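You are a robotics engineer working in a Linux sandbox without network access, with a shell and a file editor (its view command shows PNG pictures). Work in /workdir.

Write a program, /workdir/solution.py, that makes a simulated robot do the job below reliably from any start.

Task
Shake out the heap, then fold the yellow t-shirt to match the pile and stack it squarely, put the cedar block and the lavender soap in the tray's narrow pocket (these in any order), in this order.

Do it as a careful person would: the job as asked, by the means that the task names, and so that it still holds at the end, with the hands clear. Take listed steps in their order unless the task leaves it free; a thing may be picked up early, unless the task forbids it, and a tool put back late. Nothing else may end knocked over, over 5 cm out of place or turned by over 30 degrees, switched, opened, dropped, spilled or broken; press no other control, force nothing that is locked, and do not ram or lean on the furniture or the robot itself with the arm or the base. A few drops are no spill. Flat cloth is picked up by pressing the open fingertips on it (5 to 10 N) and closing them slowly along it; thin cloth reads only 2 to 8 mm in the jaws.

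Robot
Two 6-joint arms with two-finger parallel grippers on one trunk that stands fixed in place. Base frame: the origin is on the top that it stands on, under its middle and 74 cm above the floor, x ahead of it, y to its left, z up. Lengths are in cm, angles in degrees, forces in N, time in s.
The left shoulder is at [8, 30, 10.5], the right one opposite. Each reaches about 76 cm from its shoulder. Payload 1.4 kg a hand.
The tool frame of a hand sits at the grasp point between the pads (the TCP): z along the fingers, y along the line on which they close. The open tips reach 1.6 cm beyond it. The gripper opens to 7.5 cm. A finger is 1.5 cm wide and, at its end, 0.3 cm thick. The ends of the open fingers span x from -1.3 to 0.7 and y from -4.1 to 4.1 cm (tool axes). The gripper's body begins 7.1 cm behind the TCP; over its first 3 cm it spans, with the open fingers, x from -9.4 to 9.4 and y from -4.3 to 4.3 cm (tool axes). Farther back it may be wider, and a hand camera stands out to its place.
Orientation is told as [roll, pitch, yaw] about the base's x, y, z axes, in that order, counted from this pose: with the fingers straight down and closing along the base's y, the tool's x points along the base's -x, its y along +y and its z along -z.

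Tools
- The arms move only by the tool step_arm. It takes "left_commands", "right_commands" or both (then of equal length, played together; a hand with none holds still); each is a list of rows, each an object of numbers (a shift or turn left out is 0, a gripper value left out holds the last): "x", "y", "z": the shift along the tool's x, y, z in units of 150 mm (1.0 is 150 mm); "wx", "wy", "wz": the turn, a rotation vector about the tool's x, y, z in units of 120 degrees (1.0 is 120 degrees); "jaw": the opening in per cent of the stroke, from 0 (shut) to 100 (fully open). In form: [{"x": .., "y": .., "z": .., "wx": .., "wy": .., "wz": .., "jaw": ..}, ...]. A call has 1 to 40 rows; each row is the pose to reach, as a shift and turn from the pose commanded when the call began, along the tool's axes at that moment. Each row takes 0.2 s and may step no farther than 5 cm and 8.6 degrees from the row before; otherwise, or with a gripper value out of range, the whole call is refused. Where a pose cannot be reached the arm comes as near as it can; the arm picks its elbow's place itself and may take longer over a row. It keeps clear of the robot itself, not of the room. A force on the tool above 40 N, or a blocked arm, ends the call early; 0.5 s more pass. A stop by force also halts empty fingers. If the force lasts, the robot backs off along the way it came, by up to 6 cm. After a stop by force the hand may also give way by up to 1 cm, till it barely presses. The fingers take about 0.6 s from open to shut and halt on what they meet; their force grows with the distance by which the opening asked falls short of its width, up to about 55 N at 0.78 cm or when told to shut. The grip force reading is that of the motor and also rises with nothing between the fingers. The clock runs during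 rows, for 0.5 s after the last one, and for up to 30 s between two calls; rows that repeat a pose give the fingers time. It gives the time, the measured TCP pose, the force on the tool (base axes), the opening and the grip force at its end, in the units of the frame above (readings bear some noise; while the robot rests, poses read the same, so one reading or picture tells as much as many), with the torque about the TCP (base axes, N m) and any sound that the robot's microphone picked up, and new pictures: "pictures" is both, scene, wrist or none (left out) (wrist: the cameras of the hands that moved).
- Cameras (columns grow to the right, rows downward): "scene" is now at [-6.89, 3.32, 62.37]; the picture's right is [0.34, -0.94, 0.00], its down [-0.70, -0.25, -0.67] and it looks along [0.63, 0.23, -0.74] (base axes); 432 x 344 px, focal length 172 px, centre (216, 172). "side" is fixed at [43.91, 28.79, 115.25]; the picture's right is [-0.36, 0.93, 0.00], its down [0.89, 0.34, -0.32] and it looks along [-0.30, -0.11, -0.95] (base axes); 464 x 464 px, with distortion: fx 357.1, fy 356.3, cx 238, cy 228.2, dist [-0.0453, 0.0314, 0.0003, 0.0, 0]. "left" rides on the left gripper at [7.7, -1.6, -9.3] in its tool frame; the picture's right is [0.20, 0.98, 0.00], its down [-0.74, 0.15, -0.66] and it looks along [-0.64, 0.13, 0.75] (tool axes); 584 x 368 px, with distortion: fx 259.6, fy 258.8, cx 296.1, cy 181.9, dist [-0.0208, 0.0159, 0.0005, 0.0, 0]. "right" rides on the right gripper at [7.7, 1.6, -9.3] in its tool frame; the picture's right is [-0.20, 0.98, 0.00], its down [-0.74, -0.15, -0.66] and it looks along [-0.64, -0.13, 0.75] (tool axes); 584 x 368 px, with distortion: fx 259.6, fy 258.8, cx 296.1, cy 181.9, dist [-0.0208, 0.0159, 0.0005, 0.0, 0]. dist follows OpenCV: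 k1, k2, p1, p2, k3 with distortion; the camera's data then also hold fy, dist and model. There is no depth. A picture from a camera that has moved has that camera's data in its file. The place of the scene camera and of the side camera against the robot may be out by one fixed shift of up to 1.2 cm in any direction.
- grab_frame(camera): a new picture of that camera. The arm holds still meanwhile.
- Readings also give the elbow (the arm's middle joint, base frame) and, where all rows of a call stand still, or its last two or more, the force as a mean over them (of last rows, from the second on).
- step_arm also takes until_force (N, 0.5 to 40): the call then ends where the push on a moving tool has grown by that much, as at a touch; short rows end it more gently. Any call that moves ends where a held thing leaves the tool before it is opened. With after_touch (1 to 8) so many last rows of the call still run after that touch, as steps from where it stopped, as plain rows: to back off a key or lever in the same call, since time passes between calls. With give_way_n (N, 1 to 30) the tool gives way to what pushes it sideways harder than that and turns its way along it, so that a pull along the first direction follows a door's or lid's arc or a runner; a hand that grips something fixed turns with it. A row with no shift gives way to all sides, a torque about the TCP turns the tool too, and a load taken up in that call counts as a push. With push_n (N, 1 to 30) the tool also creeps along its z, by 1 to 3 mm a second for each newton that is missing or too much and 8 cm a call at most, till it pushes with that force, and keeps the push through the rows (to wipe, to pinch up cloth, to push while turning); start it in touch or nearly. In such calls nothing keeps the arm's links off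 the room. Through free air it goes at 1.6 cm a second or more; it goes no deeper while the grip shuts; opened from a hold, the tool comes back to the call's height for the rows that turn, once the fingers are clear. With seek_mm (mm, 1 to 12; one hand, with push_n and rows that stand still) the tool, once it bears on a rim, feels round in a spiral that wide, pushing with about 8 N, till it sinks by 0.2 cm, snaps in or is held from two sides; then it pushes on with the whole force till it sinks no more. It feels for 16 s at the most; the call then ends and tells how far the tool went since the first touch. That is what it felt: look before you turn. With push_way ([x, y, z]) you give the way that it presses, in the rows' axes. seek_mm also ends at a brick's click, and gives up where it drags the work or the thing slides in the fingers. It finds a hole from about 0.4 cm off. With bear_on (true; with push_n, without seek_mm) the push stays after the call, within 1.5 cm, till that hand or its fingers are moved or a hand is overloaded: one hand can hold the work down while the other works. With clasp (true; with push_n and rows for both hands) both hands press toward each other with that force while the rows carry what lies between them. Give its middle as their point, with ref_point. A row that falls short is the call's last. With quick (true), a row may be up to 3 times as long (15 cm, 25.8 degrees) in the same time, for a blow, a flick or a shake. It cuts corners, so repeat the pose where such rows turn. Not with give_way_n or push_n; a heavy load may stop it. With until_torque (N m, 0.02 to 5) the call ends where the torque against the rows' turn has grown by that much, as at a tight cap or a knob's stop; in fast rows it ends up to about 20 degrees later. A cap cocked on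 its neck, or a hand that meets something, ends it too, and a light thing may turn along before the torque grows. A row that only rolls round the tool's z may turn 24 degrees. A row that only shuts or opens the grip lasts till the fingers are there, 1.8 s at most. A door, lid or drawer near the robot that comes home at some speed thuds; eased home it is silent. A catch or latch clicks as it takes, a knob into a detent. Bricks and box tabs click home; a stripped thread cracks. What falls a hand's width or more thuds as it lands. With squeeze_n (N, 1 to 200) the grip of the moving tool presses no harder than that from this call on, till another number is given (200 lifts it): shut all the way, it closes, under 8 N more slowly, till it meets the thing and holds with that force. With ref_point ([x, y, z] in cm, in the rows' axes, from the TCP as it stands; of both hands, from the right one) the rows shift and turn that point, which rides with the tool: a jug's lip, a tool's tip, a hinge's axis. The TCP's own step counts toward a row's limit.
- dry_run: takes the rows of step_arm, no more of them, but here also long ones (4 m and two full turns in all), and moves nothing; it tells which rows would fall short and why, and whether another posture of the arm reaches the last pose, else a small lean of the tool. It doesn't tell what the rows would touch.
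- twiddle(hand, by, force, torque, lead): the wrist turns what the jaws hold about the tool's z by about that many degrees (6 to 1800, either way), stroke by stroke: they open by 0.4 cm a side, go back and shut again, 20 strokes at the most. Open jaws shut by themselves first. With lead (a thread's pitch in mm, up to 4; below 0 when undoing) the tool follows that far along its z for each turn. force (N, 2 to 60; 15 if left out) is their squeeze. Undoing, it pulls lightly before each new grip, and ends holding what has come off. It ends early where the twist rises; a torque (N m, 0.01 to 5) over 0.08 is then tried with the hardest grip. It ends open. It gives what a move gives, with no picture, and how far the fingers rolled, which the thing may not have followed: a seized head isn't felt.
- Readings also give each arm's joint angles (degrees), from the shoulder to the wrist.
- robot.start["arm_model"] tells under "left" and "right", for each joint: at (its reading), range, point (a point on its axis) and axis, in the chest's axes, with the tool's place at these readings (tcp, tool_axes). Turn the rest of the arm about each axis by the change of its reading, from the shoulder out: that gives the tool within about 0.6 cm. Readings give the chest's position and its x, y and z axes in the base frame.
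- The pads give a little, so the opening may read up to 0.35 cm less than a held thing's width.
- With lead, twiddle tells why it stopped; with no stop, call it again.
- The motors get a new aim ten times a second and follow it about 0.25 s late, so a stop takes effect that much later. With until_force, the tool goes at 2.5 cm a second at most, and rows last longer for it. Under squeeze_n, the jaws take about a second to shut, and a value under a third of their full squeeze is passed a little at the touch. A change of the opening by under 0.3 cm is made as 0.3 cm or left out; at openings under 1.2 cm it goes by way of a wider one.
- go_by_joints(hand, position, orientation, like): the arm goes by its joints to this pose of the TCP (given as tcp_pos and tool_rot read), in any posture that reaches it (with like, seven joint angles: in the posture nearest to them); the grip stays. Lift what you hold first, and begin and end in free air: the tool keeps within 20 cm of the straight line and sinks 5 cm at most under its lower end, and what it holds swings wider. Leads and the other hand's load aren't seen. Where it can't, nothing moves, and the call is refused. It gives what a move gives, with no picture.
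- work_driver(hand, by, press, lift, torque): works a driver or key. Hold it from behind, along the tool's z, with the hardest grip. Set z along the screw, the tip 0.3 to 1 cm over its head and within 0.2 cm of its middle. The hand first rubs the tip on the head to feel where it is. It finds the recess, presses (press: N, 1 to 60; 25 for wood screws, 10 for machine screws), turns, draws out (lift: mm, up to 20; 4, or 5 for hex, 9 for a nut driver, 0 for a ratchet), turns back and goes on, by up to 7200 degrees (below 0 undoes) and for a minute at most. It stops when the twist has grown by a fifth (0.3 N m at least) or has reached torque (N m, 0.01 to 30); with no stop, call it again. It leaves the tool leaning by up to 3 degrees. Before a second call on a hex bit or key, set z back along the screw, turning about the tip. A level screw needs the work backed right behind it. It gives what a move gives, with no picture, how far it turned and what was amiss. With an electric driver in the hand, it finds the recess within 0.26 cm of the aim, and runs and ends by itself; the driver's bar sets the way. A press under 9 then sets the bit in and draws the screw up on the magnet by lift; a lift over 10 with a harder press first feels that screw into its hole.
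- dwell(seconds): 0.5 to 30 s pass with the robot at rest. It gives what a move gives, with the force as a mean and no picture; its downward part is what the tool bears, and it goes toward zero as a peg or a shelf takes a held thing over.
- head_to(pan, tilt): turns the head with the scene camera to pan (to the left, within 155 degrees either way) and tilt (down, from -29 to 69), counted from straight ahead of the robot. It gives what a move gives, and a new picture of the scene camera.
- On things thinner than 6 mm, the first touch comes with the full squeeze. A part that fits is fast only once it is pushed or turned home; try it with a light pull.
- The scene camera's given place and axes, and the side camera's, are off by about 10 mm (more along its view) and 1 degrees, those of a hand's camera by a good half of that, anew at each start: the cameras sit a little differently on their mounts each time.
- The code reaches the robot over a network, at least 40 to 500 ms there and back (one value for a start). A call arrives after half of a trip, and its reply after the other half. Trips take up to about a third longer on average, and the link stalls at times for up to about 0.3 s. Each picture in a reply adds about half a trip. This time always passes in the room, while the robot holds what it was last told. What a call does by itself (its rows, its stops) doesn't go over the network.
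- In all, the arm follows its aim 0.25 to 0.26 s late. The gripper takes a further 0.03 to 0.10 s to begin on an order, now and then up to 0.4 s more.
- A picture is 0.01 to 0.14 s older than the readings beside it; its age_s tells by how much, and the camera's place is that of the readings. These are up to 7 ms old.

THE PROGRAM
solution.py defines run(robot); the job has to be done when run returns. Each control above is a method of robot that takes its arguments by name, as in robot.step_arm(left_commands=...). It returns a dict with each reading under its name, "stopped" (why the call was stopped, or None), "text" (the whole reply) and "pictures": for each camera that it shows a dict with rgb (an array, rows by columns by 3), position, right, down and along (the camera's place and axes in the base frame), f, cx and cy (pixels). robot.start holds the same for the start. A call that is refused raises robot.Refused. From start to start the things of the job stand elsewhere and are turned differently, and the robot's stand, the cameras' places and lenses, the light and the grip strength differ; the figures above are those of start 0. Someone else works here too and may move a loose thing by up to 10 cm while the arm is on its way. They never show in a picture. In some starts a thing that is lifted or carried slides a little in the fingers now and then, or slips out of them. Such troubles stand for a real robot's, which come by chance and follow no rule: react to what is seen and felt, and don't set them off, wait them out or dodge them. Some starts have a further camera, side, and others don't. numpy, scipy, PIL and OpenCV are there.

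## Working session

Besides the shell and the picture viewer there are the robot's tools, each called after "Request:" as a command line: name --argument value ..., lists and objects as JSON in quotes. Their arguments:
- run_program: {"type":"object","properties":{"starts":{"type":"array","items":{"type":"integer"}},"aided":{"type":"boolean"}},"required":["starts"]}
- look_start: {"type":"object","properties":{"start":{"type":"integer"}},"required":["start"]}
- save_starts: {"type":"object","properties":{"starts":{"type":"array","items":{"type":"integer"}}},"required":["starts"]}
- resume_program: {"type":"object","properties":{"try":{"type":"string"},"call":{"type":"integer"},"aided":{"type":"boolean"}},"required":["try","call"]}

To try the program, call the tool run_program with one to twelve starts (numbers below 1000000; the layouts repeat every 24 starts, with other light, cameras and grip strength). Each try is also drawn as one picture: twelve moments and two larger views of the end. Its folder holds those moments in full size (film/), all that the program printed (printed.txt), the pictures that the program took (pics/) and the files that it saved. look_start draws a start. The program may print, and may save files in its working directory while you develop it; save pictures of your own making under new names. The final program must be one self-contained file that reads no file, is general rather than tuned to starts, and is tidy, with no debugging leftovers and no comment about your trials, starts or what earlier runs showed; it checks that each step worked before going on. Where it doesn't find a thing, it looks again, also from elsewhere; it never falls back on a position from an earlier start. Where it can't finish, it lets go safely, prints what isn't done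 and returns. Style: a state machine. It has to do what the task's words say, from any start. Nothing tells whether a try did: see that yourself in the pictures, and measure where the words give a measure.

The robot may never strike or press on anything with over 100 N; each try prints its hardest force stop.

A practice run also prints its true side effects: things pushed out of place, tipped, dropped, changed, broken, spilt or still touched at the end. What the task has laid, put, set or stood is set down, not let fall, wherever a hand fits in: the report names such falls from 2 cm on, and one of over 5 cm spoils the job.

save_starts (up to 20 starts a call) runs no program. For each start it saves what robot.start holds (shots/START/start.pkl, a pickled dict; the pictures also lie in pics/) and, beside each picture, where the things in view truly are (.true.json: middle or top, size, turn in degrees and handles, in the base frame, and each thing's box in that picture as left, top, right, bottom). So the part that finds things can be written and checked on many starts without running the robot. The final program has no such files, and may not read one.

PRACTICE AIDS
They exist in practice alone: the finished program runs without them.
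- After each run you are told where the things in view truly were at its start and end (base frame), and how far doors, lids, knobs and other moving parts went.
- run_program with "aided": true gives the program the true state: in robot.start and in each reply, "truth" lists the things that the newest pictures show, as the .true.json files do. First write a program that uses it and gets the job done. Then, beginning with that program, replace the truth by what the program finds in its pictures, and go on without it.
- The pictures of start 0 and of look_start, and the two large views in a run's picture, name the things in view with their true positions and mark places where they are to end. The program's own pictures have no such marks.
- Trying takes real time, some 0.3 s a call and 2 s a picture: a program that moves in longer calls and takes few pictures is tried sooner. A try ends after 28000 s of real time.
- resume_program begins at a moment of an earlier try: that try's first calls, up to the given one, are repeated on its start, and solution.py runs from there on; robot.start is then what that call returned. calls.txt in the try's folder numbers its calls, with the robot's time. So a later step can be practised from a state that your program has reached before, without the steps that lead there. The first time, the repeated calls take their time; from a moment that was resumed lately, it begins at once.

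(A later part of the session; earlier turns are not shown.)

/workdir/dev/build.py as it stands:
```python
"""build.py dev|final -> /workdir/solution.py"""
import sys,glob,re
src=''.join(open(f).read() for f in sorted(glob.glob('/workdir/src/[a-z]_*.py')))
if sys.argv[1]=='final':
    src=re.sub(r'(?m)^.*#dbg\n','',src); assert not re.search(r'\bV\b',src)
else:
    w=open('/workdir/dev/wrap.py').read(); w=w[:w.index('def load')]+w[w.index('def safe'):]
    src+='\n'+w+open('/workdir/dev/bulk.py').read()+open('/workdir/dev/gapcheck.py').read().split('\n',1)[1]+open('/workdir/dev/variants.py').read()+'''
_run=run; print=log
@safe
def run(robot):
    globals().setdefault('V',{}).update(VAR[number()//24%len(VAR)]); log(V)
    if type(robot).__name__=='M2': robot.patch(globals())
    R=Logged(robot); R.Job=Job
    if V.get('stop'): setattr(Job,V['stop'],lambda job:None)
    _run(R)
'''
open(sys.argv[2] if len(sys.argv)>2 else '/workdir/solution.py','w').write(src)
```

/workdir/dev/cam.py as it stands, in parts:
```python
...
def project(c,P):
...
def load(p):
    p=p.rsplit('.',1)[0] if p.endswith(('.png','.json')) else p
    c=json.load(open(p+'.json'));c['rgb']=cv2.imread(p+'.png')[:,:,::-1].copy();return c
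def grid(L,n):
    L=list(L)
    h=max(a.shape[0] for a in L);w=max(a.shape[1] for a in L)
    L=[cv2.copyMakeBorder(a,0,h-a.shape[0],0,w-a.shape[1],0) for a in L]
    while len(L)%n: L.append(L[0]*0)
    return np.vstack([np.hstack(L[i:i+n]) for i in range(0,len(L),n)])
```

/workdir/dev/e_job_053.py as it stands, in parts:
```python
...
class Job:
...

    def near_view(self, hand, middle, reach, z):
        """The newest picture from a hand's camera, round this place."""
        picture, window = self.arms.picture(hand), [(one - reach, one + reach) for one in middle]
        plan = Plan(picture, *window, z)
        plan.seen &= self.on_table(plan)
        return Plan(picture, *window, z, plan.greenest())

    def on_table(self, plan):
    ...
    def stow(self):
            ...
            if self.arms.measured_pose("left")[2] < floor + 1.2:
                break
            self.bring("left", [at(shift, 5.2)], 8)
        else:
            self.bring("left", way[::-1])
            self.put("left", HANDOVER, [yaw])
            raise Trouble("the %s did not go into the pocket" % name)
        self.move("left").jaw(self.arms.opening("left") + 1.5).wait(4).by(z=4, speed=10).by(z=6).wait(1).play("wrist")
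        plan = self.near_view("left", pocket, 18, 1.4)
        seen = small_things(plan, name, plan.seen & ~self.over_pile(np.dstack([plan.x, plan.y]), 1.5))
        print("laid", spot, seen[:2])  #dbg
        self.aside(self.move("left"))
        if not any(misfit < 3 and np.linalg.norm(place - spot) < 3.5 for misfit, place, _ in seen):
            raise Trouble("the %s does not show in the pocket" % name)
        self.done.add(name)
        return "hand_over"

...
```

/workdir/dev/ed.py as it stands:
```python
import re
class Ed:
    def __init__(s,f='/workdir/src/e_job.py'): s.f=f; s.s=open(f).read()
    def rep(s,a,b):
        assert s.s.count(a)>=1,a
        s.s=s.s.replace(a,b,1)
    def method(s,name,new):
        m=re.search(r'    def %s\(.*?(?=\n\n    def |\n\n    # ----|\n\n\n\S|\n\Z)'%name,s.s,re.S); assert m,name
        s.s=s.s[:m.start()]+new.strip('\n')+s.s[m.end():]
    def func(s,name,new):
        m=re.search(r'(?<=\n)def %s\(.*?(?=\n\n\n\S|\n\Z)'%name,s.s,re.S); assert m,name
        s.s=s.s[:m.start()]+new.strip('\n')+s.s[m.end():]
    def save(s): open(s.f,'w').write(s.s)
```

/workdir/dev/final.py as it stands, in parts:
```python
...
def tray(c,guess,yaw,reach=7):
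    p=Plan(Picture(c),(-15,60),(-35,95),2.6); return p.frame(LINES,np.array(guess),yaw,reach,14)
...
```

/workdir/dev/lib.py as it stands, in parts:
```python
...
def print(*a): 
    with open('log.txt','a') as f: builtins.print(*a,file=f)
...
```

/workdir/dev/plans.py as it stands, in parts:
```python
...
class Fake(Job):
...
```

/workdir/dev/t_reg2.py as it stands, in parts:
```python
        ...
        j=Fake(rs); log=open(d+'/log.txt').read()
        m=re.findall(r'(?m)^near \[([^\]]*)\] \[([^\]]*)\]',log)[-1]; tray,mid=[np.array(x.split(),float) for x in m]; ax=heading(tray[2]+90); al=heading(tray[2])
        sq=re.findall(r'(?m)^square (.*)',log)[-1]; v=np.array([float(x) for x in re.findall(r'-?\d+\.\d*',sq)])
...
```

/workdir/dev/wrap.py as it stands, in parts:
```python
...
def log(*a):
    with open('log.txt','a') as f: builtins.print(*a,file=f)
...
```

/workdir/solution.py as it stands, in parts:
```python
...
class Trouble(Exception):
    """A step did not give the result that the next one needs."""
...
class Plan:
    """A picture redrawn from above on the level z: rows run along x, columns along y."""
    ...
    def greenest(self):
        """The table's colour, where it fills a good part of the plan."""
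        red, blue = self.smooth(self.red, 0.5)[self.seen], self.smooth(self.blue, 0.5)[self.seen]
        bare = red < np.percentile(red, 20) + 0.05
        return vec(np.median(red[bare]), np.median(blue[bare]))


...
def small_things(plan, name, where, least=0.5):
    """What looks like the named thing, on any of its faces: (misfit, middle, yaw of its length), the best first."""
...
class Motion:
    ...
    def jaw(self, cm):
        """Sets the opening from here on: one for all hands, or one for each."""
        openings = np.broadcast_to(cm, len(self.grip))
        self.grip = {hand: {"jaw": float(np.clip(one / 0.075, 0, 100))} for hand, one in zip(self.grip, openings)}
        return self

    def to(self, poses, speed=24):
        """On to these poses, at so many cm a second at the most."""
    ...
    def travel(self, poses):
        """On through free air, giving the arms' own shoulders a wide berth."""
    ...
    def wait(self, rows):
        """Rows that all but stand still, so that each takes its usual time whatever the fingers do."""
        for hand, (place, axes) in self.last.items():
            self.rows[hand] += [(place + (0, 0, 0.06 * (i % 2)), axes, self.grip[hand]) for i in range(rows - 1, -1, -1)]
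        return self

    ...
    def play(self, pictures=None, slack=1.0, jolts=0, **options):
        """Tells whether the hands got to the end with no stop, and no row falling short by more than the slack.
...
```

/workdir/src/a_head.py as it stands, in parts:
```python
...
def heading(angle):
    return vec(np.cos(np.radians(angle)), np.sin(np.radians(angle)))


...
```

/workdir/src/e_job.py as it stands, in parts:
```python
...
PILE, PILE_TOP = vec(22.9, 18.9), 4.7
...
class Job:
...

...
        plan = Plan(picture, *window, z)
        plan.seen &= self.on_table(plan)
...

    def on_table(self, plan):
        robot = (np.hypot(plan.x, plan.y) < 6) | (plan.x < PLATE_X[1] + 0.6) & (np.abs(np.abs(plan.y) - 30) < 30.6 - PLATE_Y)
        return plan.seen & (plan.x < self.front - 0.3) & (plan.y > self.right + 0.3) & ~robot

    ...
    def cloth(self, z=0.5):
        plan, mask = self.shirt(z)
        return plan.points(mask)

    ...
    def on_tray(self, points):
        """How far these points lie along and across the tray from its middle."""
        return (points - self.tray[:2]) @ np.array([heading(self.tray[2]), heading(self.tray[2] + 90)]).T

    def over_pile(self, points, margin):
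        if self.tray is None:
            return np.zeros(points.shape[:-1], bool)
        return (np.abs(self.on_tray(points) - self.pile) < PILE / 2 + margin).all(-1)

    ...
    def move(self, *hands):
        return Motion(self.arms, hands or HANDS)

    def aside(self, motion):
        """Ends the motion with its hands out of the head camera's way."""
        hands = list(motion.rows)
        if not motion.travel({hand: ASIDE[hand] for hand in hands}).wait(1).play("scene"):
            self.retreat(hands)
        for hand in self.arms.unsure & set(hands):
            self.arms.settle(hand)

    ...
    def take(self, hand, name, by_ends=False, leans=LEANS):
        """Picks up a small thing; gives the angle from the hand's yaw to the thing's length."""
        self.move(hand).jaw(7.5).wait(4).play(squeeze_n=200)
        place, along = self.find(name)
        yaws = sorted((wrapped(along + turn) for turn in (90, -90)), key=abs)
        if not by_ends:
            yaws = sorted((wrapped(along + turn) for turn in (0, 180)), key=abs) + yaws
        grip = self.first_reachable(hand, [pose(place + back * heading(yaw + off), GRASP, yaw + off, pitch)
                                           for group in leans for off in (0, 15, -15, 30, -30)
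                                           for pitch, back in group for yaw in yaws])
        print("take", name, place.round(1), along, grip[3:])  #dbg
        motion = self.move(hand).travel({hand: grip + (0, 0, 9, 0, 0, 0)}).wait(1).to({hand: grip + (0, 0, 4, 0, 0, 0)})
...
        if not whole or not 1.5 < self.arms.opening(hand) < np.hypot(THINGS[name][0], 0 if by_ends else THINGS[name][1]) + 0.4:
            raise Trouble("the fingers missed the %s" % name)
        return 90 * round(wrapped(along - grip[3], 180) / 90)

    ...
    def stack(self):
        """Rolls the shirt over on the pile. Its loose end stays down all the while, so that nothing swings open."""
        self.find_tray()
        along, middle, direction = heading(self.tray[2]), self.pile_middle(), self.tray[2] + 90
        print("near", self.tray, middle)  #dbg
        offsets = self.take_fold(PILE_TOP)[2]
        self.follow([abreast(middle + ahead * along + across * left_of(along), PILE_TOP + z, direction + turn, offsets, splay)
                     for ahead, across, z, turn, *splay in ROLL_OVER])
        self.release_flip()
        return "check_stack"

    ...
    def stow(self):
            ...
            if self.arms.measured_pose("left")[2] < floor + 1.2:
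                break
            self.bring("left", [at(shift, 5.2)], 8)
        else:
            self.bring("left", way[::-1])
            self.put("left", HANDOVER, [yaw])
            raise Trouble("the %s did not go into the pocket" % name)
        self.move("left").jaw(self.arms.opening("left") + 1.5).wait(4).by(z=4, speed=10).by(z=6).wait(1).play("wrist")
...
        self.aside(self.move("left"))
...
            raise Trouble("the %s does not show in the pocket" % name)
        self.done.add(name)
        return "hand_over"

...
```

```bash
cd /workdir/dev; cp ../src/e_job.py e_job_053.py; python3 - <<'E'
from ed import Ed
e=Ed()
e.rep('''    def near_view(self, hand, middle, reach, z):
        """The newest picture from a hand's camera, round this place."""
        picture, window = self.arms.picture(hand), [(one - reach, one + reach) for one in middle]
        plan = Plan(picture, *window, z)
        plan.seen &= self.on_table(plan)
        return Plan(picture, *window, z, plan.greenest())
''','''    def shows(self, hand, name, place, within, z=1.0):
        """Whether the newest picture from a hand's camera shows the block or the soap so near this place."""
        picture, window = self.arms.picture(hand), [(one - 18, one + 18) for one in place]
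        plan = Plan(picture, *window, z)
        plan.seen &= self.on_table(plan)
        where = plan.seen & ~self.over_pile(np.dstack([plan.x, plan.y]), 1.5) if z < 1.2 else ~self.over_pile(np.dstack([plan.x, plan.y]), 1.5)
        seen = small_things(Plan(picture, *window, z, plan.greenest()), name, where)
        print("shows", name, place.round(1), [(round(float(a), 1), b.round(1).tolist(), c) for a, b, c in seen[:3]])  #dbg
        return any(misfit < 3 and np.linalg.norm(middle - place) < within for misfit, middle, _ in seen)
''')
e.rep('''        motion = self.move(hand).travel({hand: grip + (0, 0, 9, 0, 0, 0)}).wait(1).to({hand: grip + (0, 0, 4, 0, 0, 0)})
        whole = motion.to({hand: grip}, 8).wait(1).jaw(0).wait(6).play(squeeze_n=35)
''','''        motion = self.move(hand).travel({hand: grip + (0, 0, 9, 0, 0, 0)}).wait(1).to({hand: grip + (0, 0, 4, 0, 0, 0)})
        if not motion.wait(2).play("wrist") or self.tries < 2 and not self.shows(hand, name, place, 1.5):
            raise Trouble("the %s does not show between the fingers" % name)
        whole = self.move(hand).to({hand: grip}, 8).wait(1).jaw(0).wait(6).play(squeeze_n=35)
''')
e.rep('''        plan = self.near_view("left", pocket, 18, 1.4)
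        seen = small_things(plan, name, plan.seen & ~self.over_pile(np.dstack([plan.x, plan.y]), 1.5))
        print("laid", spot, seen[:2])  #dbg
        self.aside(self.move("left"))
        if not any(misfit < 3 and np.linalg.norm(place - spot) < 3.5 for misfit, place, _ in seen):
''','''        laid = self.shows("left", name, spot, 3.5, 1.4)
        self.aside(self.move("left"))
        if not laid:
''')
e.save()
E
echo "VAR=[{'stop':'take_right_sleeve'}]" > variants.py; python3 build.py dev; sed -i 's/def small(plan,name,where): return .*/def small(plan,name,where): return [(0,sys._getframe(1).f_locals["place"],20)]/' mock2.py; cd ..; FRONT=36.9 python3 dev/mock2.py 0; tail -5 /tmp/mock_start0/log.txt | cut -c1-200
```

```text
mock time 52.2
[30] step clear_area/put/let_go/aside t=51.3 real=1 | r [24.0,-42.0,14.9] [0,0,0] F[0,1,0] o2.5 g50
[31] step clear_area t=52.2 real=1 | r [24.0,-42.0,14.9] [0,0,0] F[0,1,0] o2.5 g50
Not done: the shirt is not in its place.
Not done: the block is not in its place.
Not done: the soap is not in its place.
```

```bash
cd /workdir/dev; python3 - <<'E'
from ed import Ed
e=Ed()
e.rep('''        where = plan.seen & ~self.over_pile(np.dstack([plan.x, plan.y]), 1.5) if z < 1.2 else ~self.over_pile(np.dstack([plan.x, plan.y]), 1.5)
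''','''        where = plan.seen & ~self.over_pile(np.dstack([plan.x, plan.y]), 1.5)
''')
e.save()
E
python3 build.py dev; cd ..; FRONT=36.9 python3 dev/mock2.py 0; grep -c Trace /tmp/mock_start0/log.txt
```

```text
mock time 52.2
0
```

Request:
run_program --starts '[600,601,602,603,604,605,606,607,608,609,610,611]' --aided true

```text
start 600: the program ran to its end; ended at 68 s after 33 calls; force stops 0; side effects: none; picture: runs/054_start600/film.png
truly, at the start (base frame, cm): yellow t-shirt middle [27.8, 14.9, 3.2], its own corners (two of the hem, then the upper outer ends) [[35.7, 15.4, 0.1], [28.5, 14.5, 0.1], [22.8, 24.7, 0.1], [33.3, 7.2, 0.1]], the middle of its top edge [19.4, 17.1, 0.5], 20% lying open; cedar block middle [36.3, -16.6, 1.0], turned 81.0 degrees; tray's narrow pocket top [16.3, 63.0, 0.4], turned 90.0 degrees; lavender soap middle [28.9, -13.7, 1.0], turned 62.0 degrees; folded t-shirt middle [33.9, 63.2, 3.6], turned 91.0 degrees; folded t-shirt middle [33.1, 63.1, 1.5], turned 89.0 degrees; drawer tray middle [30.5, 63.0, 1.3], turned 90.0 degrees
truly, at the end (base frame, cm): yellow t-shirt middle [27.8, 14.9, 3.2], its own corners (two of the hem, then the upper outer ends) [[35.7, 15.4, 0.1], [28.5, 14.5, 0.1], [22.8, 24.7, 0.1], [33.3, 7.2, 0.1]], the middle of its top edge [19.4, 17.1, 0.5], 20% lying open; cedar block middle [40.2, -32.7, 1.0], turned 1.0 degrees; lavender soap middle [29.9, -32.8, 1.0], turned 0.0 degrees; folded t-shirt middle [33.9, 63.2, 3.6], turned 91.0 degrees; drawer tray middle [30.5, 63.0, 1.3], turned 90.0 degrees; folded t-shirt middle [33.1, 63.1, 1.5], turned 89.0 degrees

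start 601: the program ran to its end; ended at 74 s after 33 calls; force stops 0; side effects: none; picture: runs/054_start601/film.png
truly, at the start (base frame, cm): yellow t-shirt middle [36.9, 11.7, 3.2], its own corners (two of the hem, then the upper outer ends) [[44.7, 10.2, 0.1], [37.5, 11.2, 0.1], [34.5, 22.4, 0.1], [40.4, 2.9, 0.1]], the middle of its top edge [29.3, 15.9, 0.5], 20% lying open; cedar block middle [36.6, -17.8, 1.0], turned 92.0 degrees; tray's narrow pocket top [16.3, 63.0, 0.4], turned 90.0 degrees; lavender soap middle [26.5, -16.6, 1.0], turned 67.0 degrees; folded t-shirt middle [33.9, 63.2, 3.6], turned 91.0 degrees; folded t-shirt middle [33.1, 63.1, 1.5], turned 89.0 degrees; drawer tray middle [30.5, 63.0, 1.3], turned 90.0 degrees
truly, at the end (base frame, cm): yellow t-shirt middle [36.9, 11.7, 3.2], its own corners (two of the hem, then the upper outer ends) [[44.7, 10.2, 0.1], [37.5, 11.2, 0.1], [34.5, 22.4, 0.1], [40.4, 2.9, 0.1]], the middle of its top edge [29.3, 15.9, 0.5], 20% lying open; cedar block middle [40.2, -32.6, 1.0], turned 3.0 degrees; tray's narrow pocket top [16.3, 63.0, 0.4], turned 90.0 degrees; lavender soap middle [30.1, -32.9, 1.0], turned 1.0 degrees; folded t-shirt middle [33.9, 63.2, 3.6], turned 91.0 degrees; drawer tray middle [30.5, 63.0, 1.3], turned 90.0 degrees; folded t-shirt middle [33.1, 63.1, 1.5], turned 89.0 degrees

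start 602: the program ran to its end; ended at 73 s after 37 calls; force stops 0; side effects: none; picture: runs/054_start602/film.png
truly, at the start (base frame, cm): yellow t-shirt middle [13.9, 5.1, 3.2], its own corners (two of the hem, then the upper outer ends) [[21.8, 5.5, 0.1], [14.6, 4.7, 0.1], [9.0, 15.0, 0.1], [19.3, -2.7, 0.1]], the middle of its top edge [5.5, 7.4, 0.5], 20% lying open; cedar block middle [23.2, -14.5, 1.0], turned 89.0 degrees; tray's narrow pocket top [1.3, 63.0, 0.4], turned 90.0 degrees; lavender soap middle [13.6, -18.6, 1.0], turned 63.0 degrees; folded t-shirt middle [18.9, 63.2, 3.6], turned 91.0 degrees; folded t-shirt middle [18.1, 63.1, 1.5], turned 89.0 degrees; drawer tray middle [15.5, 63.0, 1.3], turned 90.0 degrees
truly, at the end (base frame, cm): yellow t-shirt middle [13.9, 5.1, 3.2], its own corners (two of the hem, then the upper outer ends) [[21.8, 5.5, 0.1], [14.6, 4.7, 0.1], [9.0, 15.0, 0.1], [19.3, -2.7, 0.1]], the middle of its top edge [5.5, 7.4, 0.5], 20% lying open; cedar block middle [32.8, -32.8, 1.0], turned 1.0 degrees; tray's narrow pocket top [1.3, 63.0, 0.4], turned 90.0 degrees; lavender soap middle [24.7, -32.9, 1.0], turned 179.0 degrees; folded t-shirt middle [18.9, 63.2, 3.6], turned 91.0 degrees; folded t-shirt middle [18.1, 63.1, 1.5], turned 89.0 degrees; drawer tray middle [15.5, 63.0, 1.3], turned 90.0 degrees

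start 603: the program ran to its end; ended at 62 s after 33 calls; force stops 0; side effects: none; picture: runs/054_start603/film.png
truly, at the start (base frame, cm): yellow t-shirt middle [37.3, 10.1, 3.2], its own corners (two of the hem, then the upper outer ends) [[45.1, 11.1, 0.1], [38.0, 9.7, 0.1], [31.6, 19.5, 0.1], [43.3, 2.8, 0.1]], the middle of its top edge [28.7, 11.7, 0.5], 20% lying open; cedar block middle [38.6, -17.5, 1.0], turned 89.0 degrees; tray's narrow pocket top [13.2, 63.1, 0.4], turned 92.0 degrees; lavender soap middle [28.6, -15.5, 1.0], turned 103.0 degrees; folded t-shirt middle [30.7, 64.0, 3.6], turned 93.0 degrees; folded t-shirt middle [29.7, 63.7, 1.5], turned 91.0 degrees; drawer tray middle [27.4, 63.6, 1.3], turned 92.0 degrees
truly, at the end (base frame, cm): yellow t-shirt middle [37.3, 10.1, 3.2], its own corners (two of the hem, then the upper outer ends) [[45.1, 11.1, 0.1], [38.0, 9.7, 0.1], [31.6, 19.5, 0.1], [43.3, 2.8, 0.1]], the middle of its top edge [28.7, 11.7, 0.5], 20% lying open; cedar block middle [39.9, -32.5, 1.0], turned 3.0 degrees; tray's narrow pocket top [13.2, 63.1, 0.4], turned 92.0 degrees; lavender soap middle [30.2, -32.5, 1.0], turned -179.0 degrees; folded t-shirt middle [30.7, 64.0, 3.6], turned 93.0 degrees; drawer tray middle [27.4, 63.6, 1.3], turned 92.0 degrees; folded t-shirt middle [29.7, 63.7, 1.5], turned 91.0 degrees

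start 604: the program ran to its end; ended at 75 s after 33 calls; force stops 0; side effects: none; picture: runs/054_start604/film.png
truly, at the start (base frame, cm): yellow t-shirt middle [24.5, 0.6, 3.2], its own corners (two of the hem, then the upper outer ends) [[31.5, 4.3, 0.1], [25.3, 0.6, 0.1], [15.9, 7.5, 0.1], [32.7, -4.1, 0.1]], the middle of its top edge [16.0, -0.8, 0.5], 21% lying open; cedar block middle [32.2, -18.3, 1.0], turned 82.0 degrees; tray's narrow pocket top [9.9, 58.2, 0.4], turned 90.0 degrees; lavender soap middle [24.0, -23.9, 1.0], turned 102.0 degrees; folded t-shirt middle [27.5, 58.3, 3.6], turned 90.0 degrees; folded t-shirt middle [26.7, 58.2, 1.5], turned 89.0 degrees; drawer tray middle [24.1, 58.1, 1.3], turned 90.0 degrees
truly, at the end (base frame, cm): yellow t-shirt middle [24.5, 0.6, 3.2], its own corners (two of the hem, then the upper outer ends) [[31.5, 4.3, 0.1], [25.3, 0.6, 0.1], [15.9, 7.5, 0.1], [32.7, -4.1, 0.1]], the middle of its top edge [16.0, -0.8, 0.5], 21% lying open; cedar block middle [40.1, -35.0, 1.0], turned 1.0 degrees; tray's narrow pocket top [9.9, 58.2, 0.4], turned 90.0 degrees; lavender soap middle [30.1, -35.0, 1.0], turned -179.0 degrees; folded t-shirt middle [27.5, 58.3, 3.6], turned 90.0 degrees; folded t-shirt middle [26.7, 58.2, 1.5], turned 89.0 degrees; drawer tray middle [24.1, 58.1, 1.3], turned 90.0 degrees

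start 605: the program ran to its end; ended at 78 s after 46 calls; force stops 0; side effects: none; picture: runs/054_start605/film.png
truly, at the start (base frame, cm): yellow t-shirt middle [22.5, 1.1, 3.2], its own corners (two of the hem, then the upper outer ends) [[30.4, 0.5, 0.1], [23.1, 0.7, 0.1], [18.8, 11.5, 0.1], [26.9, -7.2, 0.1]], the middle of its top edge [14.5, 4.4, 0.5], 21% lying open; cedar block middle [33.6, -22.3, 1.0], turned 118.0 degrees; tray's narrow pocket top [10.7, 58.2, 0.4], turned 91.0 degrees; lavender soap middle [22.1, -19.7, 1.0], turned 118.0 degrees; folded t-shirt middle [28.3, 58.6, 3.6], turned 91.0 degrees; folded t-shirt middle [27.5, 58.4, 1.5], turned 90.0 degrees; drawer tray middle [24.9, 58.4, 1.3], turned 91.0 degrees
truly, at the end (base frame, cm): yellow t-shirt middle [22.5, 1.1, 3.2], its own corners (two of the hem, then the upper outer ends) [[30.4, 0.5, 0.1], [23.1, 0.7, 0.1], [18.8, 11.5, 0.1], [26.9, -7.2, 0.1]], the middle of its top edge [14.5, 4.4, 0.5], 21% lying open; cedar block middle [40.6, -35.0, 1.0], turned -178.0 degrees; tray's narrow pocket top [10.7, 58.2, 0.4], turned 91.0 degrees; lavender soap middle [30.2, -34.9, 1.0], turned -179.0 degrees; folded t-shirt middle [28.3, 58.6, 3.6], turned 91.0 degrees; folded t-shirt middle [27.5, 58.4, 1.5], turned 90.0 degrees; drawer tray middle [24.9, 58.4, 1.3], turned 91.0 degrees

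start 606: the program ran to its end; ended at 70 s after 33 calls; force stops 0; side effects: none; picture: runs/054_start606/film.png
truly, at the start (base frame, cm): yellow t-shirt middle [14.8, 3.4, 3.2], its own corners (two of the hem, then the upper outer ends) [[22.7, 3.4, 0.1], [15.4, 3.0, 0.1], [10.3, 13.5, 0.1], [19.9, -4.6, 0.1]], the middle of its top edge [6.5, 6.1, 0.5], 20% lying open; cedar block middle [26.1, -18.9, 1.0], turned 100.0 degrees; tray's narrow pocket top [8.4, 58.7, 0.4], turned 91.0 degrees; lavender soap middle [18.1, -24.0, 1.0], turned 90.0 degrees; folded t-shirt middle [26.0, 59.1, 3.6], turned 91.0 degrees; folded t-shirt middle [25.2, 58.9, 1.5], turned 90.0 degrees; drawer tray middle [22.6, 58.9, 1.3], turned 91.0 degrees
truly, at the end (base frame, cm): yellow t-shirt middle [14.7, 3.4, 3.2], its own corners (two of the hem, then the upper outer ends) [[22.7, 3.4, 0.1], [15.4, 3.0, 0.1], [10.3, 13.5, 0.1], [19.9, -4.6, 0.1]], the middle of its top edge [6.5, 6.1, 0.5], 20% lying open; cedar block middle [37.7, -34.7, 1.0], turned -179.0 degrees; tray's narrow pocket top [8.4, 58.7, 0.4], turned 91.0 degrees; lavender soap middle [27.4, -35.1, 1.0], turned 1.0 degrees; folded t-shirt middle [26.0, 59.1, 3.6], turned 91.0 degrees; folded t-shirt middle [25.2, 58.9, 1.5], turned 90.0 degrees; drawer tray middle [22.6, 58.9, 1.3], turned 91.0 degrees

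start 607: the program ran to its end; ended at 74 s after 33 calls; force stops 0; side effects: none; picture: runs/054_start607/film.png
truly, at the start (base frame, cm): yellow t-shirt middle [19.6, 3.9, 3.2], its own corners (two of the hem, then the upper outer ends) [[27.5, 3.1, 0.1], [20.3, 3.5, 0.1], [16.4, 14.5, 0.1], [23.8, -4.6, 0.1]], the middle of its top edge [11.8, 7.6, 0.5], 21% lying open; cedar block middle [34.1, -22.0, 1.0], turned 88.0 degrees; tray's narrow pocket top [11.3, 58.0, 0.4], turned 90.0 degrees; lavender soap middle [20.8, -22.2, 1.0], turned 81.0 degrees; folded t-shirt middle [28.9, 58.2, 3.6], turned 91.0 degrees; folded t-shirt middle [28.1, 58.1, 1.5], turned 89.0 degrees; drawer tray middle [25.5, 58.0, 1.3], turned 90.0 degrees
truly, at the end (base frame, cm): yellow t-shirt middle [19.6, 3.9, 3.2], its own corners (two of the hem, then the upper outer ends) [[27.5, 3.1, 0.1], [20.3, 3.5, 0.1], [16.4, 14.5, 0.1], [23.8, -4.6, 0.1]], the middle of its top edge [11.8, 7.6, 0.5], 21% lying open; cedar block middle [40.2, -35.0, 1.0], turned 3.0 degrees; tray's narrow pocket top [11.3, 58.0, 0.4], turned 90.0 degrees; lavender soap middle [29.9, -35.0, 1.0], turned 2.0 degrees; folded t-shirt middle [28.9, 58.2, 3.6], turned 91.0 degrees; folded t-shirt middle [28.1, 58.1, 1.5], turned 89.0 degrees; drawer tray middle [25.5, 58.0, 1.3], turned 90.0 degrees

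start 608: the program ran to its end; ended at 65 s after 33 calls; force stops 0; side effects: none; picture: runs/054_start608/film.png
truly, at the start (base frame, cm): yellow t-shirt middle [35.0, -0.3, 3.2], its own corners (two of the hem, then the upper outer ends) [[43.0, -0.5, 0.1], [35.7, -0.7, 0.1], [31.0, 10.0, 0.1], [39.8, -8.4, 0.1]], the middle of its top edge [26.9, 2.7, 0.5], 20% lying open; cedar block middle [36.6, -24.4, 1.0], turned 73.0 degrees; tray's narrow pocket top [13.3, 53.0, 0.4], turned 90.0 degrees; lavender soap middle [28.6, -26.4, 1.0], turned 76.0 degrees; folded t-shirt middle [30.9, 53.3, 3.6], turned 91.0 degrees; folded t-shirt middle [30.1, 53.1, 1.5], turned 89.0 degrees; drawer tray middle [27.5, 53.1, 1.3], turned 90.0 degrees
truly, at the end (base frame, cm): yellow t-shirt middle [35.0, -0.3, 3.2], its own corners (two of the hem, then the upper outer ends) [[43.0, -0.5, 0.1], [35.7, -0.7, 0.1], [31.0, 10.0, 0.1], [39.8, -8.4, 0.1]], the middle of its top edge [26.9, 2.7, 0.5], 20% lying open; cedar block middle [39.9, -34.9, 1.0], turned 1.0 degrees; tray's narrow pocket top [13.3, 53.0, 0.4], turned 90.0 degrees; lavender soap middle [30.1, -35.0, 1.0], turned 1.0 degrees; folded t-shirt middle [30.9, 53.3, 3.6], turned 91.0 degrees; drawer tray middle [27.5, 53.1, 1.3], turned 90.0 degrees; folded t-shirt middle [30.1, 53.1, 1.5], turned 89.0 degrees

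start 609: the program ran to its end; ended at 64 s after 33 calls; force stops 0; side effects: none; picture: runs/054_start609/film.png
truly, at the start (base frame, cm): yellow t-shirt middle [33.5, 8.4, 3.2], its own corners (two of the hem, then the upper outer ends) [[41.4, 7.8, 0.1], [34.1, 8.0, 0.1], [29.9, 18.8, 0.1], [37.9, 0.1, 0.1]], the middle of its top edge [25.5, 11.8, 0.5], 21% lying open; cedar block middle [39.7, -13.0, 1.0], turned 90.0 degrees; tray's narrow pocket top [16.3, 63.0, 0.4], turned 90.0 degrees; lavender soap middle [27.1, -13.1, 1.0], turned 85.0 degrees; folded t-shirt middle [33.9, 63.2, 3.6], turned 91.0 degrees; folded t-shirt middle [33.1, 63.1, 1.5], turned 89.0 degrees; drawer tray middle [30.5, 63.0, 1.3], turned 90.0 degrees
truly, at the end (base frame, cm): yellow t-shirt middle [33.5, 8.4, 3.2], its own corners (two of the hem, then the upper outer ends) [[41.4, 7.8, 0.1], [34.1, 8.0, 0.1], [29.9, 18.8, 0.1], [37.9, 0.1, 0.1]], the middle of its top edge [25.5, 11.8, 0.5], 21% lying open; cedar block middle [40.2, -32.8, 1.0], turned 1.0 degrees; tray's narrow pocket top [16.3, 63.0, 0.4], turned 90.0 degrees; lavender soap middle [30.2, -33.0, 1.0], turned 1.0 degrees; folded t-shirt middle [33.9, 63.2, 3.6], turned 91.0 degrees; drawer tray middle [30.5, 63.0, 1.3], turned 90.0 degrees; folded t-shirt middle [33.1, 63.1, 1.5], turned 89.0 degrees

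start 610: the program ran to its end; ended at 71 s after 33 calls; force stops 0; side effects: none; picture: runs/054_start610/film.png
truly, at the start (base frame, cm): yellow t-shirt middle [21.2, 0.7, 3.2], its own corners (two of the hem, then the upper outer ends) [[28.8, 3.2, 0.1], [22.0, 0.5, 0.1], [14.0, 9.0, 0.1], [28.5, -5.3, 0.1]], the middle of its top edge [12.6, 0.8, 0.5], 21% lying open; cedar block middle [33.4, -19.1, 1.0], turned 82.0 degrees; tray's narrow pocket top [11.3, 58.0, 0.4], turned 90.0 degrees; lavender soap middle [21.2, -22.2, 1.0], turned 114.0 degrees; folded t-shirt middle [28.9, 58.2, 3.6], turned 91.0 degrees; folded t-shirt middle [28.1, 58.1, 1.5], turned 89.0 degrees; drawer tray middle [25.5, 58.0, 1.3], turned 90.0 degrees
truly, at the end (base frame, cm): yellow t-shirt middle [21.2, 0.7, 3.2], its own corners (two of the hem, then the upper outer ends) [[28.8, 3.2, 0.1], [22.0, 0.5, 0.1], [14.0, 9.0, 0.1], [28.5, -5.3, 0.1]], the middle of its top edge [12.6, 0.8, 0.5], 21% lying open; cedar block middle [40.0, -34.9, 1.0], turned 3.0 degrees; tray's narrow pocket top [11.3, 58.0, 0.4], turned 90.0 degrees; lavender soap middle [30.2, -35.0, 1.0], turned -180.0 degrees; folded t-shirt middle [28.9, 58.2, 3.6], turned 91.0 degrees; folded t-shirt middle [28.1, 58.1, 1.5], turned 89.0 degrees; drawer tray middle [25.5, 58.0, 1.3], turned 90.0 degrees

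start 611: the program ran to its end; ended at 74 s after 33 calls; force stops 0; side effects: none; picture: runs/054_start611/film.png
truly, at the start (base frame, cm): yellow t-shirt middle [34.6, -2.6, 3.2], its own corners (two of the hem, then the upper outer ends) [[42.2, -0.5, 0.1], [35.3, -2.8, 0.1], [27.7, 6.0, 0.1], [41.6, -8.9, 0.1]], the middle of its top edge [25.9, -2.1, 0.5], 20% lying open; cedar block middle [37.1, -24.0, 1.0], turned 81.0 degrees; tray's narrow pocket top [16.5, 53.6, 0.4], turned 90.0 degrees; lavender soap middle [29.6, -27.1, 1.0], turned 92.0 degrees; folded t-shirt middle [34.0, 54.0, 3.6], turned 91.0 degrees; folded t-shirt middle [33.3, 53.8, 1.5], turned 90.0 degrees; drawer tray middle [30.7, 53.7, 1.3], turned 90.0 degrees
truly, at the end (base frame, cm): yellow t-shirt middle [34.6, -2.6, 3.2], its own corners (two of the hem, then the upper outer ends) [[42.2, -0.5, 0.1], [35.3, -2.8, 0.1], [27.7, 6.0, 0.1], [41.6, -8.9, 0.1]], the middle of its top edge [25.9, -2.1, 0.5], 20% lying open; cedar block middle [40.1, -35.0, 1.0], turned 2.0 degrees; lavender soap middle [30.1, -34.8, 1.0], turned 3.0 degrees; folded t-shirt middle [34.0, 54.0, 3.6], turned 91.0 degrees; drawer tray middle [30.7, 53.7, 1.3], turned 90.0 degrees; folded t-shirt middle [33.3, 53.8, 1.5], turned 90.0 degrees
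```

```bash
cd /workdir/runs; for d in 054_*; do echo "== $d"; grep -h '^shows\|^clear_area' $d/log.txt | cut -c1-170; done; grep -B6 -A8 '^clear_area' 054_start605/log.txt | cut -c1-170
```

```text
== 054_start600
shows block [ 36.4 -16.6] [(0.9, [36.2, -16.8], 82)]
shows soap [ 29.  -13.7] [(1.2, [28.9, -13.6], 62)]
== 054_start601
shows block [ 36.4 -17.7] [(1.0, [36.5, -17.8], 96)]
shows soap [ 26.4 -16.6] [(1.4, [26.5, -16.5], 68)]
== 054_start602
shows block [ 23.3 -14.6] [(0.9, [23.1, -14.0], 92)]
shows soap [ 13.7 -18.6] [(0.8, [13.8, -18.4], 64)]
== 054_start603
shows block [ 38.5 -17.4] [(1.1, [38.5, -17.5], 92)]
shows soap [ 28.7 -15.5] [(1.0, [28.6, -15.5], 102)]
== 054_start604
shows block [ 32.3 -18.2] [(0.9, [32.0, -18.1], 86)]
shows soap [ 24.1 -23.9] [(1.1, [23.9, -23.8], 104)]
== 054_start605
shows block [ 33.6 -22.2] []
clear_area: the block does not show between the fingers
shows block [ 27.1 -14.8] [(1.1, [27.4, -14.6], 118)]
shows soap [ 22.2 -19.7] [(1.2, [22.4, -19.6], 118)]
== 054_start606
shows block [ 26.  -18.8] [(1.0, [26.2, -19.0], 102)]
shows soap [ 18. -24.] [(1.2, [18.0, -23.8], 92)]
== 054_start607
shows block [ 33.9 -22. ] [(1.1, [34.1, -22.0], 94)]
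shows soap [ 20.7 -22.1] [(1.2, [21.1, -22.1], 82)]
== 054_start608
shows block [ 36.7 -24.4] [(0.8, [36.5, -24.2], 74)]
shows soap [ 28.8 -26.5] [(1.2, [28.5, -26.1], 78)]
== 054_start609
shows block [ 39.7 -13.1] [(1.2, [39.5, -13.2], 94)]
shows soap [ 27.2 -13.2] [(1.4, [27.0, -13.1], 86)]
== 054_start610
shows block [ 33.3 -19. ] [(0.8, [33.4, -18.8], 86)]
shows soap [ 21.3 -22.2] [(1.0, [21.4, -22.2], 114)]
== 054_start611
shows block [ 37.2 -24. ] [(0.9, [36.9, -23.9], 84)]
shows soap [ 29.6 -27.1] [(1.5, [29.6, -27.0], 94)]
[15] step gauge_arms/aside t=31.4 real=56 | r [24.0,-41.6,14.8] [0,0,4] F[-2,2,-1] o0.0 g43
   shirt [[[30.4,0.5,0.1],[23.1,0.7,0.1],[18.8,11.5,0.1],[26.9,-7.2,0.1]],'neck',[14.5,4.4,0.5],'open',0.21,'top',11.1]
[17] step clear_area/take t=33.5 real=59 | r [24.1,-41.6,14.8] [0,0,4] F[-1,1,0] o7.49 g0
take block [ 33.6 -22.2] 112 [-68.   0.   0.]
[20] step clear_area/take t=36.4 real=65 | r [33.5,-22.4,6.3] [1,0,-64] F[-1,-1,1] o7.49 g0
shows block [ 33.6 -22.2] []
clear_area: the block does not show between the fingers
[21] step after/recover t=37.7 real=66 | l [24.1,41.7,8.1] [1,0,2] F[0,0,2] o0.0 g38
[22] step after/recover t=39.5 real=69 | l [24.1,41.7,8.0] [0,0,2] F[0,-2,0] o2.5 g0 | r [33.4,-22.2,6.1] [0,0,-64] F[-1,0,0] o7.49 g0
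[23] step after/recover/retreat t=40.6 real=70 | l [23.8,41.5,12.4] [0,1,3] F[0,0,-2] o2.5 g0 | r [33.0,-22.3,10.4] [-1,0,-64] F[-3,0,-2] o7.49 g0
[24] step after/recover/retreat t=41.8 real=72 | r [33.2,-31.4,11.0] [0,0,-64] F[-3,1,-1] o7.49 g0
[25] step after/recover/retreat t=43.3 real=74 | r [24.5,-41.5,14.7] [0,0,4] F[0,0,1] o7.49 g0
[26] go_b after/recover/retreat t=44.2 real=75 | r [24.4,-41.6,14.7] [0,0,4] F[0,2,-1] o7.49 g0
[27] step after/recover/retreat t=45.0 real=76 | l [23.8,41.6,14.4] [0,1,3] F[0,-1,-2] o2.5 g0
[28] go_b after/recover/retreat t=45.8 real=77 | l [23.9,41.6,14.5] [0,1,2] F[-1,-1,-1] o2.5 g0
```

```bash
cd /workdir/runs; for d in 051_* 052_*; do echo "$d $(grep -h '^skew' $d/log.txt | awk '{printf "%.1f ", $2}')"; done | awk 'NF>2'; for d in 053_*; do echo -n "$d $(wc -l < $d/calls.txt); "; done; cat ../dev/t_st.py
```

```text
051_start532 -0.5 -0.0 
051_start533 -0.7 -0.4 
051_start534 -0.7 -0.1 
051_start536 -0.8 -0.1 
051_start539 0.6 0.7 
051_start547 -1.0 -0.5 
051_start554 0.7 0.6 
052_start535 -2.5 -0.1 
053_start2018 173; 053_start2020 136; 053_start2021 159; 053_start2022 137; 053_start2024 134; 053_start2027 137; 053_start2028 120; 053_start2034 138; 053_start2036 159; 053_start2037 148; 053_start2038 147; 053_start2039 134; """t_st.py states RUN_START.. : side pictures after these states, contrast raised"""
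import sys,glob,re,os,ast
from cam import *
def pics(rs):
    d='/workdir/runs/'+rs.replace('_','_start'); F=sorted(glob.glob(d+'/pics/*_side.png'))[1:]; out=[]; last=None
    for l in open(d+'/log.txt'):
        m=re.match(r'\[\d+\] \w+ (\S+)',l)
        if m: last=m[1]
        if l.startswith('   shirt') and len(out)<len(F): out.append((last,F[len(out)],l[9:]))
    return out
L=[];E=os.environ.get;S=float(E('S',6));X=eval(E('X','8,54'));Y=eval(E('Y','-28,26'))
for rs in sys.argv[2:]:
    P=pics(rs)
    for n in sys.argv[1].split(','):
        n,_,k=n.partition(':')
        c=[(f,l) for st,f,l in P if st.split('/')[0]==n and 'far_view' not in st and not st.endswith('/look')]
        if not c: L.append(np.zeros((9,9,3),np.uint8)); continue
        f,l=c[int(k or -1)]; a=ortho(load(f),xr=X,yr=Y,s=S,gridl=False,z=float(E('Z',.5))).astype(np.float32)
        g=cv2.GaussianBlur(a,(0,0),14); a=np.uint8(np.clip(a+1.3*(a-g).mean(2,keepdims=True),0,255))
        for p in ast.literal_eval(l.strip())[0]: cv2.circle(a,(int((Y[1]-p[1])*S),int((X[1]-p[0])*S)),3,(255,0,0),-1)
        cv2.putText(a,f'{rs} {n}',(3,14),0,.45,(0,255,255),1); L.append(a)
cv2.imwrite('/workdir/out/a.png',grid(L,int(E('N',4))))
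```

```bash
cd /workdir/dev; cat > t_prof.py <<'E'
"""t_prof.py RUN_START[:k].. : stack in the tray's frame from head and side camera, and the head's edge profile"""
from plans import *
from cam import project
S=8;L=[]
for rs in sys.argv[1:]:
    rs,_,k=rs.partition(':'); j=Fake(rs); d='/workdir/runs/'+rs.replace('_','_start'); log=open(d+'/log.txt').read()
    c=[f for st,f,l in j.P if st.split('/')[0] in('stack','check_stack') and 'far_view' not in st and not st.endswith('/look')]
    f=c[int(k or -1)]; j.pic=load(f)
    m=re.findall(r'(?m)^near \[([^\]]*)\] \[([^\]]*)\]',log)[-1]; j.tray,mid=[np.array(x.split(),float) for x in m]; j.pile=j.on_tray(mid)
    P=j.on_tray(j.cloth(PILE_TOP+0.9))-j.pile
    at=np.arange(-9,10,1.5); prof=np.array([np.quantile(P[np.abs(P[:,0]-a)<.5,1],(.005,.995)) for a in at]).T
    print(rs,k,'near',' '.join('%5.1f'%v for v in prof[0])); print(' '*len(rs+k),'  far ',' '.join('%5.1f'%v for v in prof[1]))
    n=int(f.split('/')[-1][:3]); sf=[s for s in sorted(glob.glob(d+'/pics/*_side.png')) if int(s.split('/')[-1][:3])>=n][0]
    a=np.arange(-13,13,1/S); b=np.arange(13,-13,-1/S); A,B=np.meshgrid(a,b); Q=mid+A[...,None]*heading(j.tray[2])+B[...,None]*heading(j.tray[2]+90)
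    c=load(sf); uv=project(c,np.dstack([Q,0*A+5.6])).astype(np.float32); x=cv2.remap(np.ascontiguousarray(c['rgb'][:,:,::-1]),uv[...,0],uv[...,1],cv2.INTER_CUBIC)
    a=np.arange(-16,16,1/S); b=np.arange(14,-14,-1/S); A,B=np.meshgrid(a,b); Q=mid+A[...,None]*heading(j.tray[2])+B[...,None]*heading(j.tray[2]+90)
    uv=project(c,np.dstack([Q,0*A+5.6])).astype(np.float32); x=cv2.remap(np.ascontiguousarray(c['rgb'][:,:,::-1]),uv[...,0],uv[...,1],cv2.INTER_CUBIC).astype(np.float32)
    im=np.uint8(np.clip(x+1.2*(x-cv2.GaussianBlur(x,(0,0),14)).mean(2,keepdims=True),0,255)); cv2.putText(im,rs+' '+k,(3,14),0,.45,(0,255,255),1); L.append(im)
cv2.imwrite('/workdir/out/a.png',grid(L,6))
E
rm -f ../out/a.png; python3 t_prof.py 051_532:0 051_532 051_533:0 051_533 051_536:0 051_536 051_547:0 051_547 051_539:0 051_539 052_535:0 052_535 051_540 051_541 052_552 052_555 052_561 052_562 052_541 052_566 052_567 052_568 052_569 052_571
```

```text
051_532 0 near -10.9 -10.7 -10.4 -10.3 -10.2 -10.1 -10.1 -10.0  -9.9  -9.8  -9.7  -9.7  -9.3
           far    8.2   8.8   8.9   9.0   8.8   9.1   9.2   9.3   9.1   9.2   9.2   9.4   9.8
051_532  near -10.2  -9.9  -9.9 -10.0 -10.1 -10.1 -10.1 -10.0  -9.9  -9.8  -9.7  -9.4  -9.3
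          far    8.8   9.6   9.7   9.5   9.3   9.1   9.0   9.2   9.1   9.5   9.3   9.4   9.9
051_533 0 near -10.8 -11.3 -11.1 -10.8 -10.4 -10.0  -9.7  -9.3  -9.0  -9.0  -9.0  -9.2  -8.9
           far    7.3   8.7   8.9   8.9   9.0   8.7   8.6   8.5   8.5   8.5   8.5   8.5   8.8
051_533  near -10.6 -10.8 -10.3 -10.1  -9.8  -9.7  -9.3  -9.2  -8.7  -8.7  -9.0  -9.0  -8.9
          far    8.2   8.7   8.7   8.9   8.7   8.7   8.7   8.7   8.8   8.5   8.8   8.8   9.1
051_536 0 near -10.2 -10.9 -10.5 -10.5 -10.7 -10.7 -10.3 -10.3 -10.0  -9.9  -9.6  -9.3  -8.9
           far    7.3   7.9   8.4   8.7   9.0   9.0   8.9   9.2   9.3   9.0   8.9   9.0   9.3
051_536  near  -8.5  -8.4  -8.1 -10.1 -10.2 -10.2 -10.1 -10.0 -10.0  -9.7  -9.6  -9.3  -8.7
          far    8.0   9.1   9.6   9.7   9.8   9.9   9.9  10.0   9.8   9.6   9.7   9.7   9.6
051_547 0 near -11.2 -11.9 -11.8 -11.5 -11.2 -11.2 -11.1 -11.1 -11.0 -10.8 -10.7 -10.4  -9.8
           far    7.8   8.6   8.9   9.0   8.8   8.6   8.4   8.4   8.8   8.8   9.1   9.2   9.7
051_547  near  -9.6 -10.9 -10.8 -11.3 -11.2 -11.2 -11.1 -11.1 -10.9 -10.7 -10.4 -10.2  -9.8
          far    8.8   9.9   9.8   9.7   9.6   9.6   9.6   9.5   9.3   9.1   9.1   9.2   9.5
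051_539 0 near  -8.5  -9.2  -9.6  -9.6  -9.5  -9.4  -9.4  -9.3  -9.0  -8.9  -9.1  -8.8  -8.1
           far    9.3  10.3  10.6  10.4  10.2  10.1  10.0   9.9  10.0   9.8   9.9  10.0  10.0
051_539  near  -9.2  -9.2  -9.6  -9.3  -9.4  -9.4  -9.4  -9.3  -9.5  -9.7  -9.6  -9.3  -9.0
          far    9.0   9.9  10.1  10.1  10.0   9.8   9.7   9.7   9.5   9.3   9.4   9.5   9.7
052_535 0 near -10.8 -12.4 -13.2 -13.2 -12.7 -12.4 -12.3 -12.0 -11.8 -11.5 -11.2 -10.8 -10.2
           far    6.9   7.6   7.8   7.8   7.8   7.9   7.9   8.0   8.0   8.0   8.3   8.4   8.7
052_535  near  -9.1 -11.3 -11.2 -11.0 -10.9 -10.9 -10.8 -10.8 -10.5 -10.2  -9.9  -9.4  -8.8
          far   10.4  11.0  10.8  10.6  10.6  10.6  10.4  10.2  10.2   9.9   9.9   9.9  10.2
051_540  near  -9.2  -8.5  -9.1 -11.2 -11.0 -10.8 -10.5 -10.2  -9.9  -9.4  -9.1  -8.8  -8.5
          far    8.4   9.6  10.0  10.1   9.7   9.7   9.5   9.0   8.8   8.6   8.7   9.3   9.7
051_541  near  -8.8  -8.7 -10.2 -10.4 -10.2  -9.7  -9.5  -9.2  -9.1  -9.1  -9.0  -9.0  -8.3
          far    9.1  10.1  10.6  10.6  10.4  10.2  10.0   9.8   9.6   9.7   9.9   9.9   9.8
052_552  near -11.1 -12.1 -11.6 -11.1 -10.8 -10.3 -10.1 -10.1 -10.1  -9.8  -9.6  -9.1  -9.0
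          far    6.1   6.4   6.7   8.9   9.2   9.3   9.5   9.7   9.4   8.9   7.9   8.2   8.7
052_555  near  -9.0  -9.0  -8.9 -10.9 -11.1 -11.1 -10.8 -10.5 -10.2  -9.7  -9.4  -9.1  -8.6
          far    8.5   9.5   9.8   9.9   9.6   9.7   9.7   9.5   9.6   9.6   9.6   9.7  10.1
052_561  near  -9.9  -9.6  -9.2  -8.8  -8.8  -8.5  -8.2  -7.9  -8.1  -8.1  -8.3  -8.3  -8.0
          far    8.0   8.7   9.2   9.7   9.5   9.0   8.8   8.8   8.9   9.1   8.8   8.9   9.6
052_562  near -10.0  -9.6  -9.7  -9.7  -9.4  -9.4  -9.4  -9.3  -9.3  -9.3  -9.3  -9.2  -8.9
          far    8.1   8.5   9.3   9.3   8.8   8.9   8.6   8.7   8.7   8.7   9.0   9.5   9.6
052_541  near -11.8 -12.2 -11.8 -11.6 -11.5 -11.5 -11.4 -11.1 -10.8 -10.5 -10.1  -9.8  -9.5
          far    7.7   8.6   9.1   9.2   9.2   9.3   9.4   9.5   9.6   9.6   9.6   9.7  10.0
052_566  near -11.1 -10.7 -10.7 -10.6 -10.5 -10.4 -10.4 -10.3 -10.0  -9.9  -9.6  -9.2  -8.7
          far    7.1   7.8   8.4   8.4   8.5   8.3   8.4   8.5   8.6   8.7   8.5   8.8   9.3
052_567  near  -8.7  -8.3  -9.0  -9.8  -9.8  -9.5  -9.2  -9.1  -8.8  -8.8  -8.7  -8.4  -8.1
          far    8.8  10.0  10.1  10.2  10.0  10.0   9.8   9.4   9.1   9.1   9.1   9.5   9.9
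052_568  near  -9.5  -9.6  -9.5 -10.1 -10.1  -9.7  -9.6  -9.3  -9.2  -9.2  -9.1  -8.9  -8.4
          far    8.6   9.6   9.8   9.9   9.9   9.7   9.7   9.7   9.8   9.8   9.8   9.8  10.1
052_569  near  -9.2  -9.1  -8.9  -8.9  -8.9  -8.9  -8.6  -8.6  -8.5  -8.5  -8.3  -8.3  -8.0
          far    8.2   9.7  10.3  10.3  10.3  10.1   9.9   9.5   9.2   9.2   9.2   9.2   9.6
052_571  near  -9.5 -10.1 -10.0  -9.6  -9.2  -9.1  -9.1  -9.1  -8.8  -9.0  -8.9  -8.7  -8.7
          far    8.2   9.3   9.8   9.6   9.5   9.1   8.9   8.9   9.0   9.0   9.0   9.2   9.6
```

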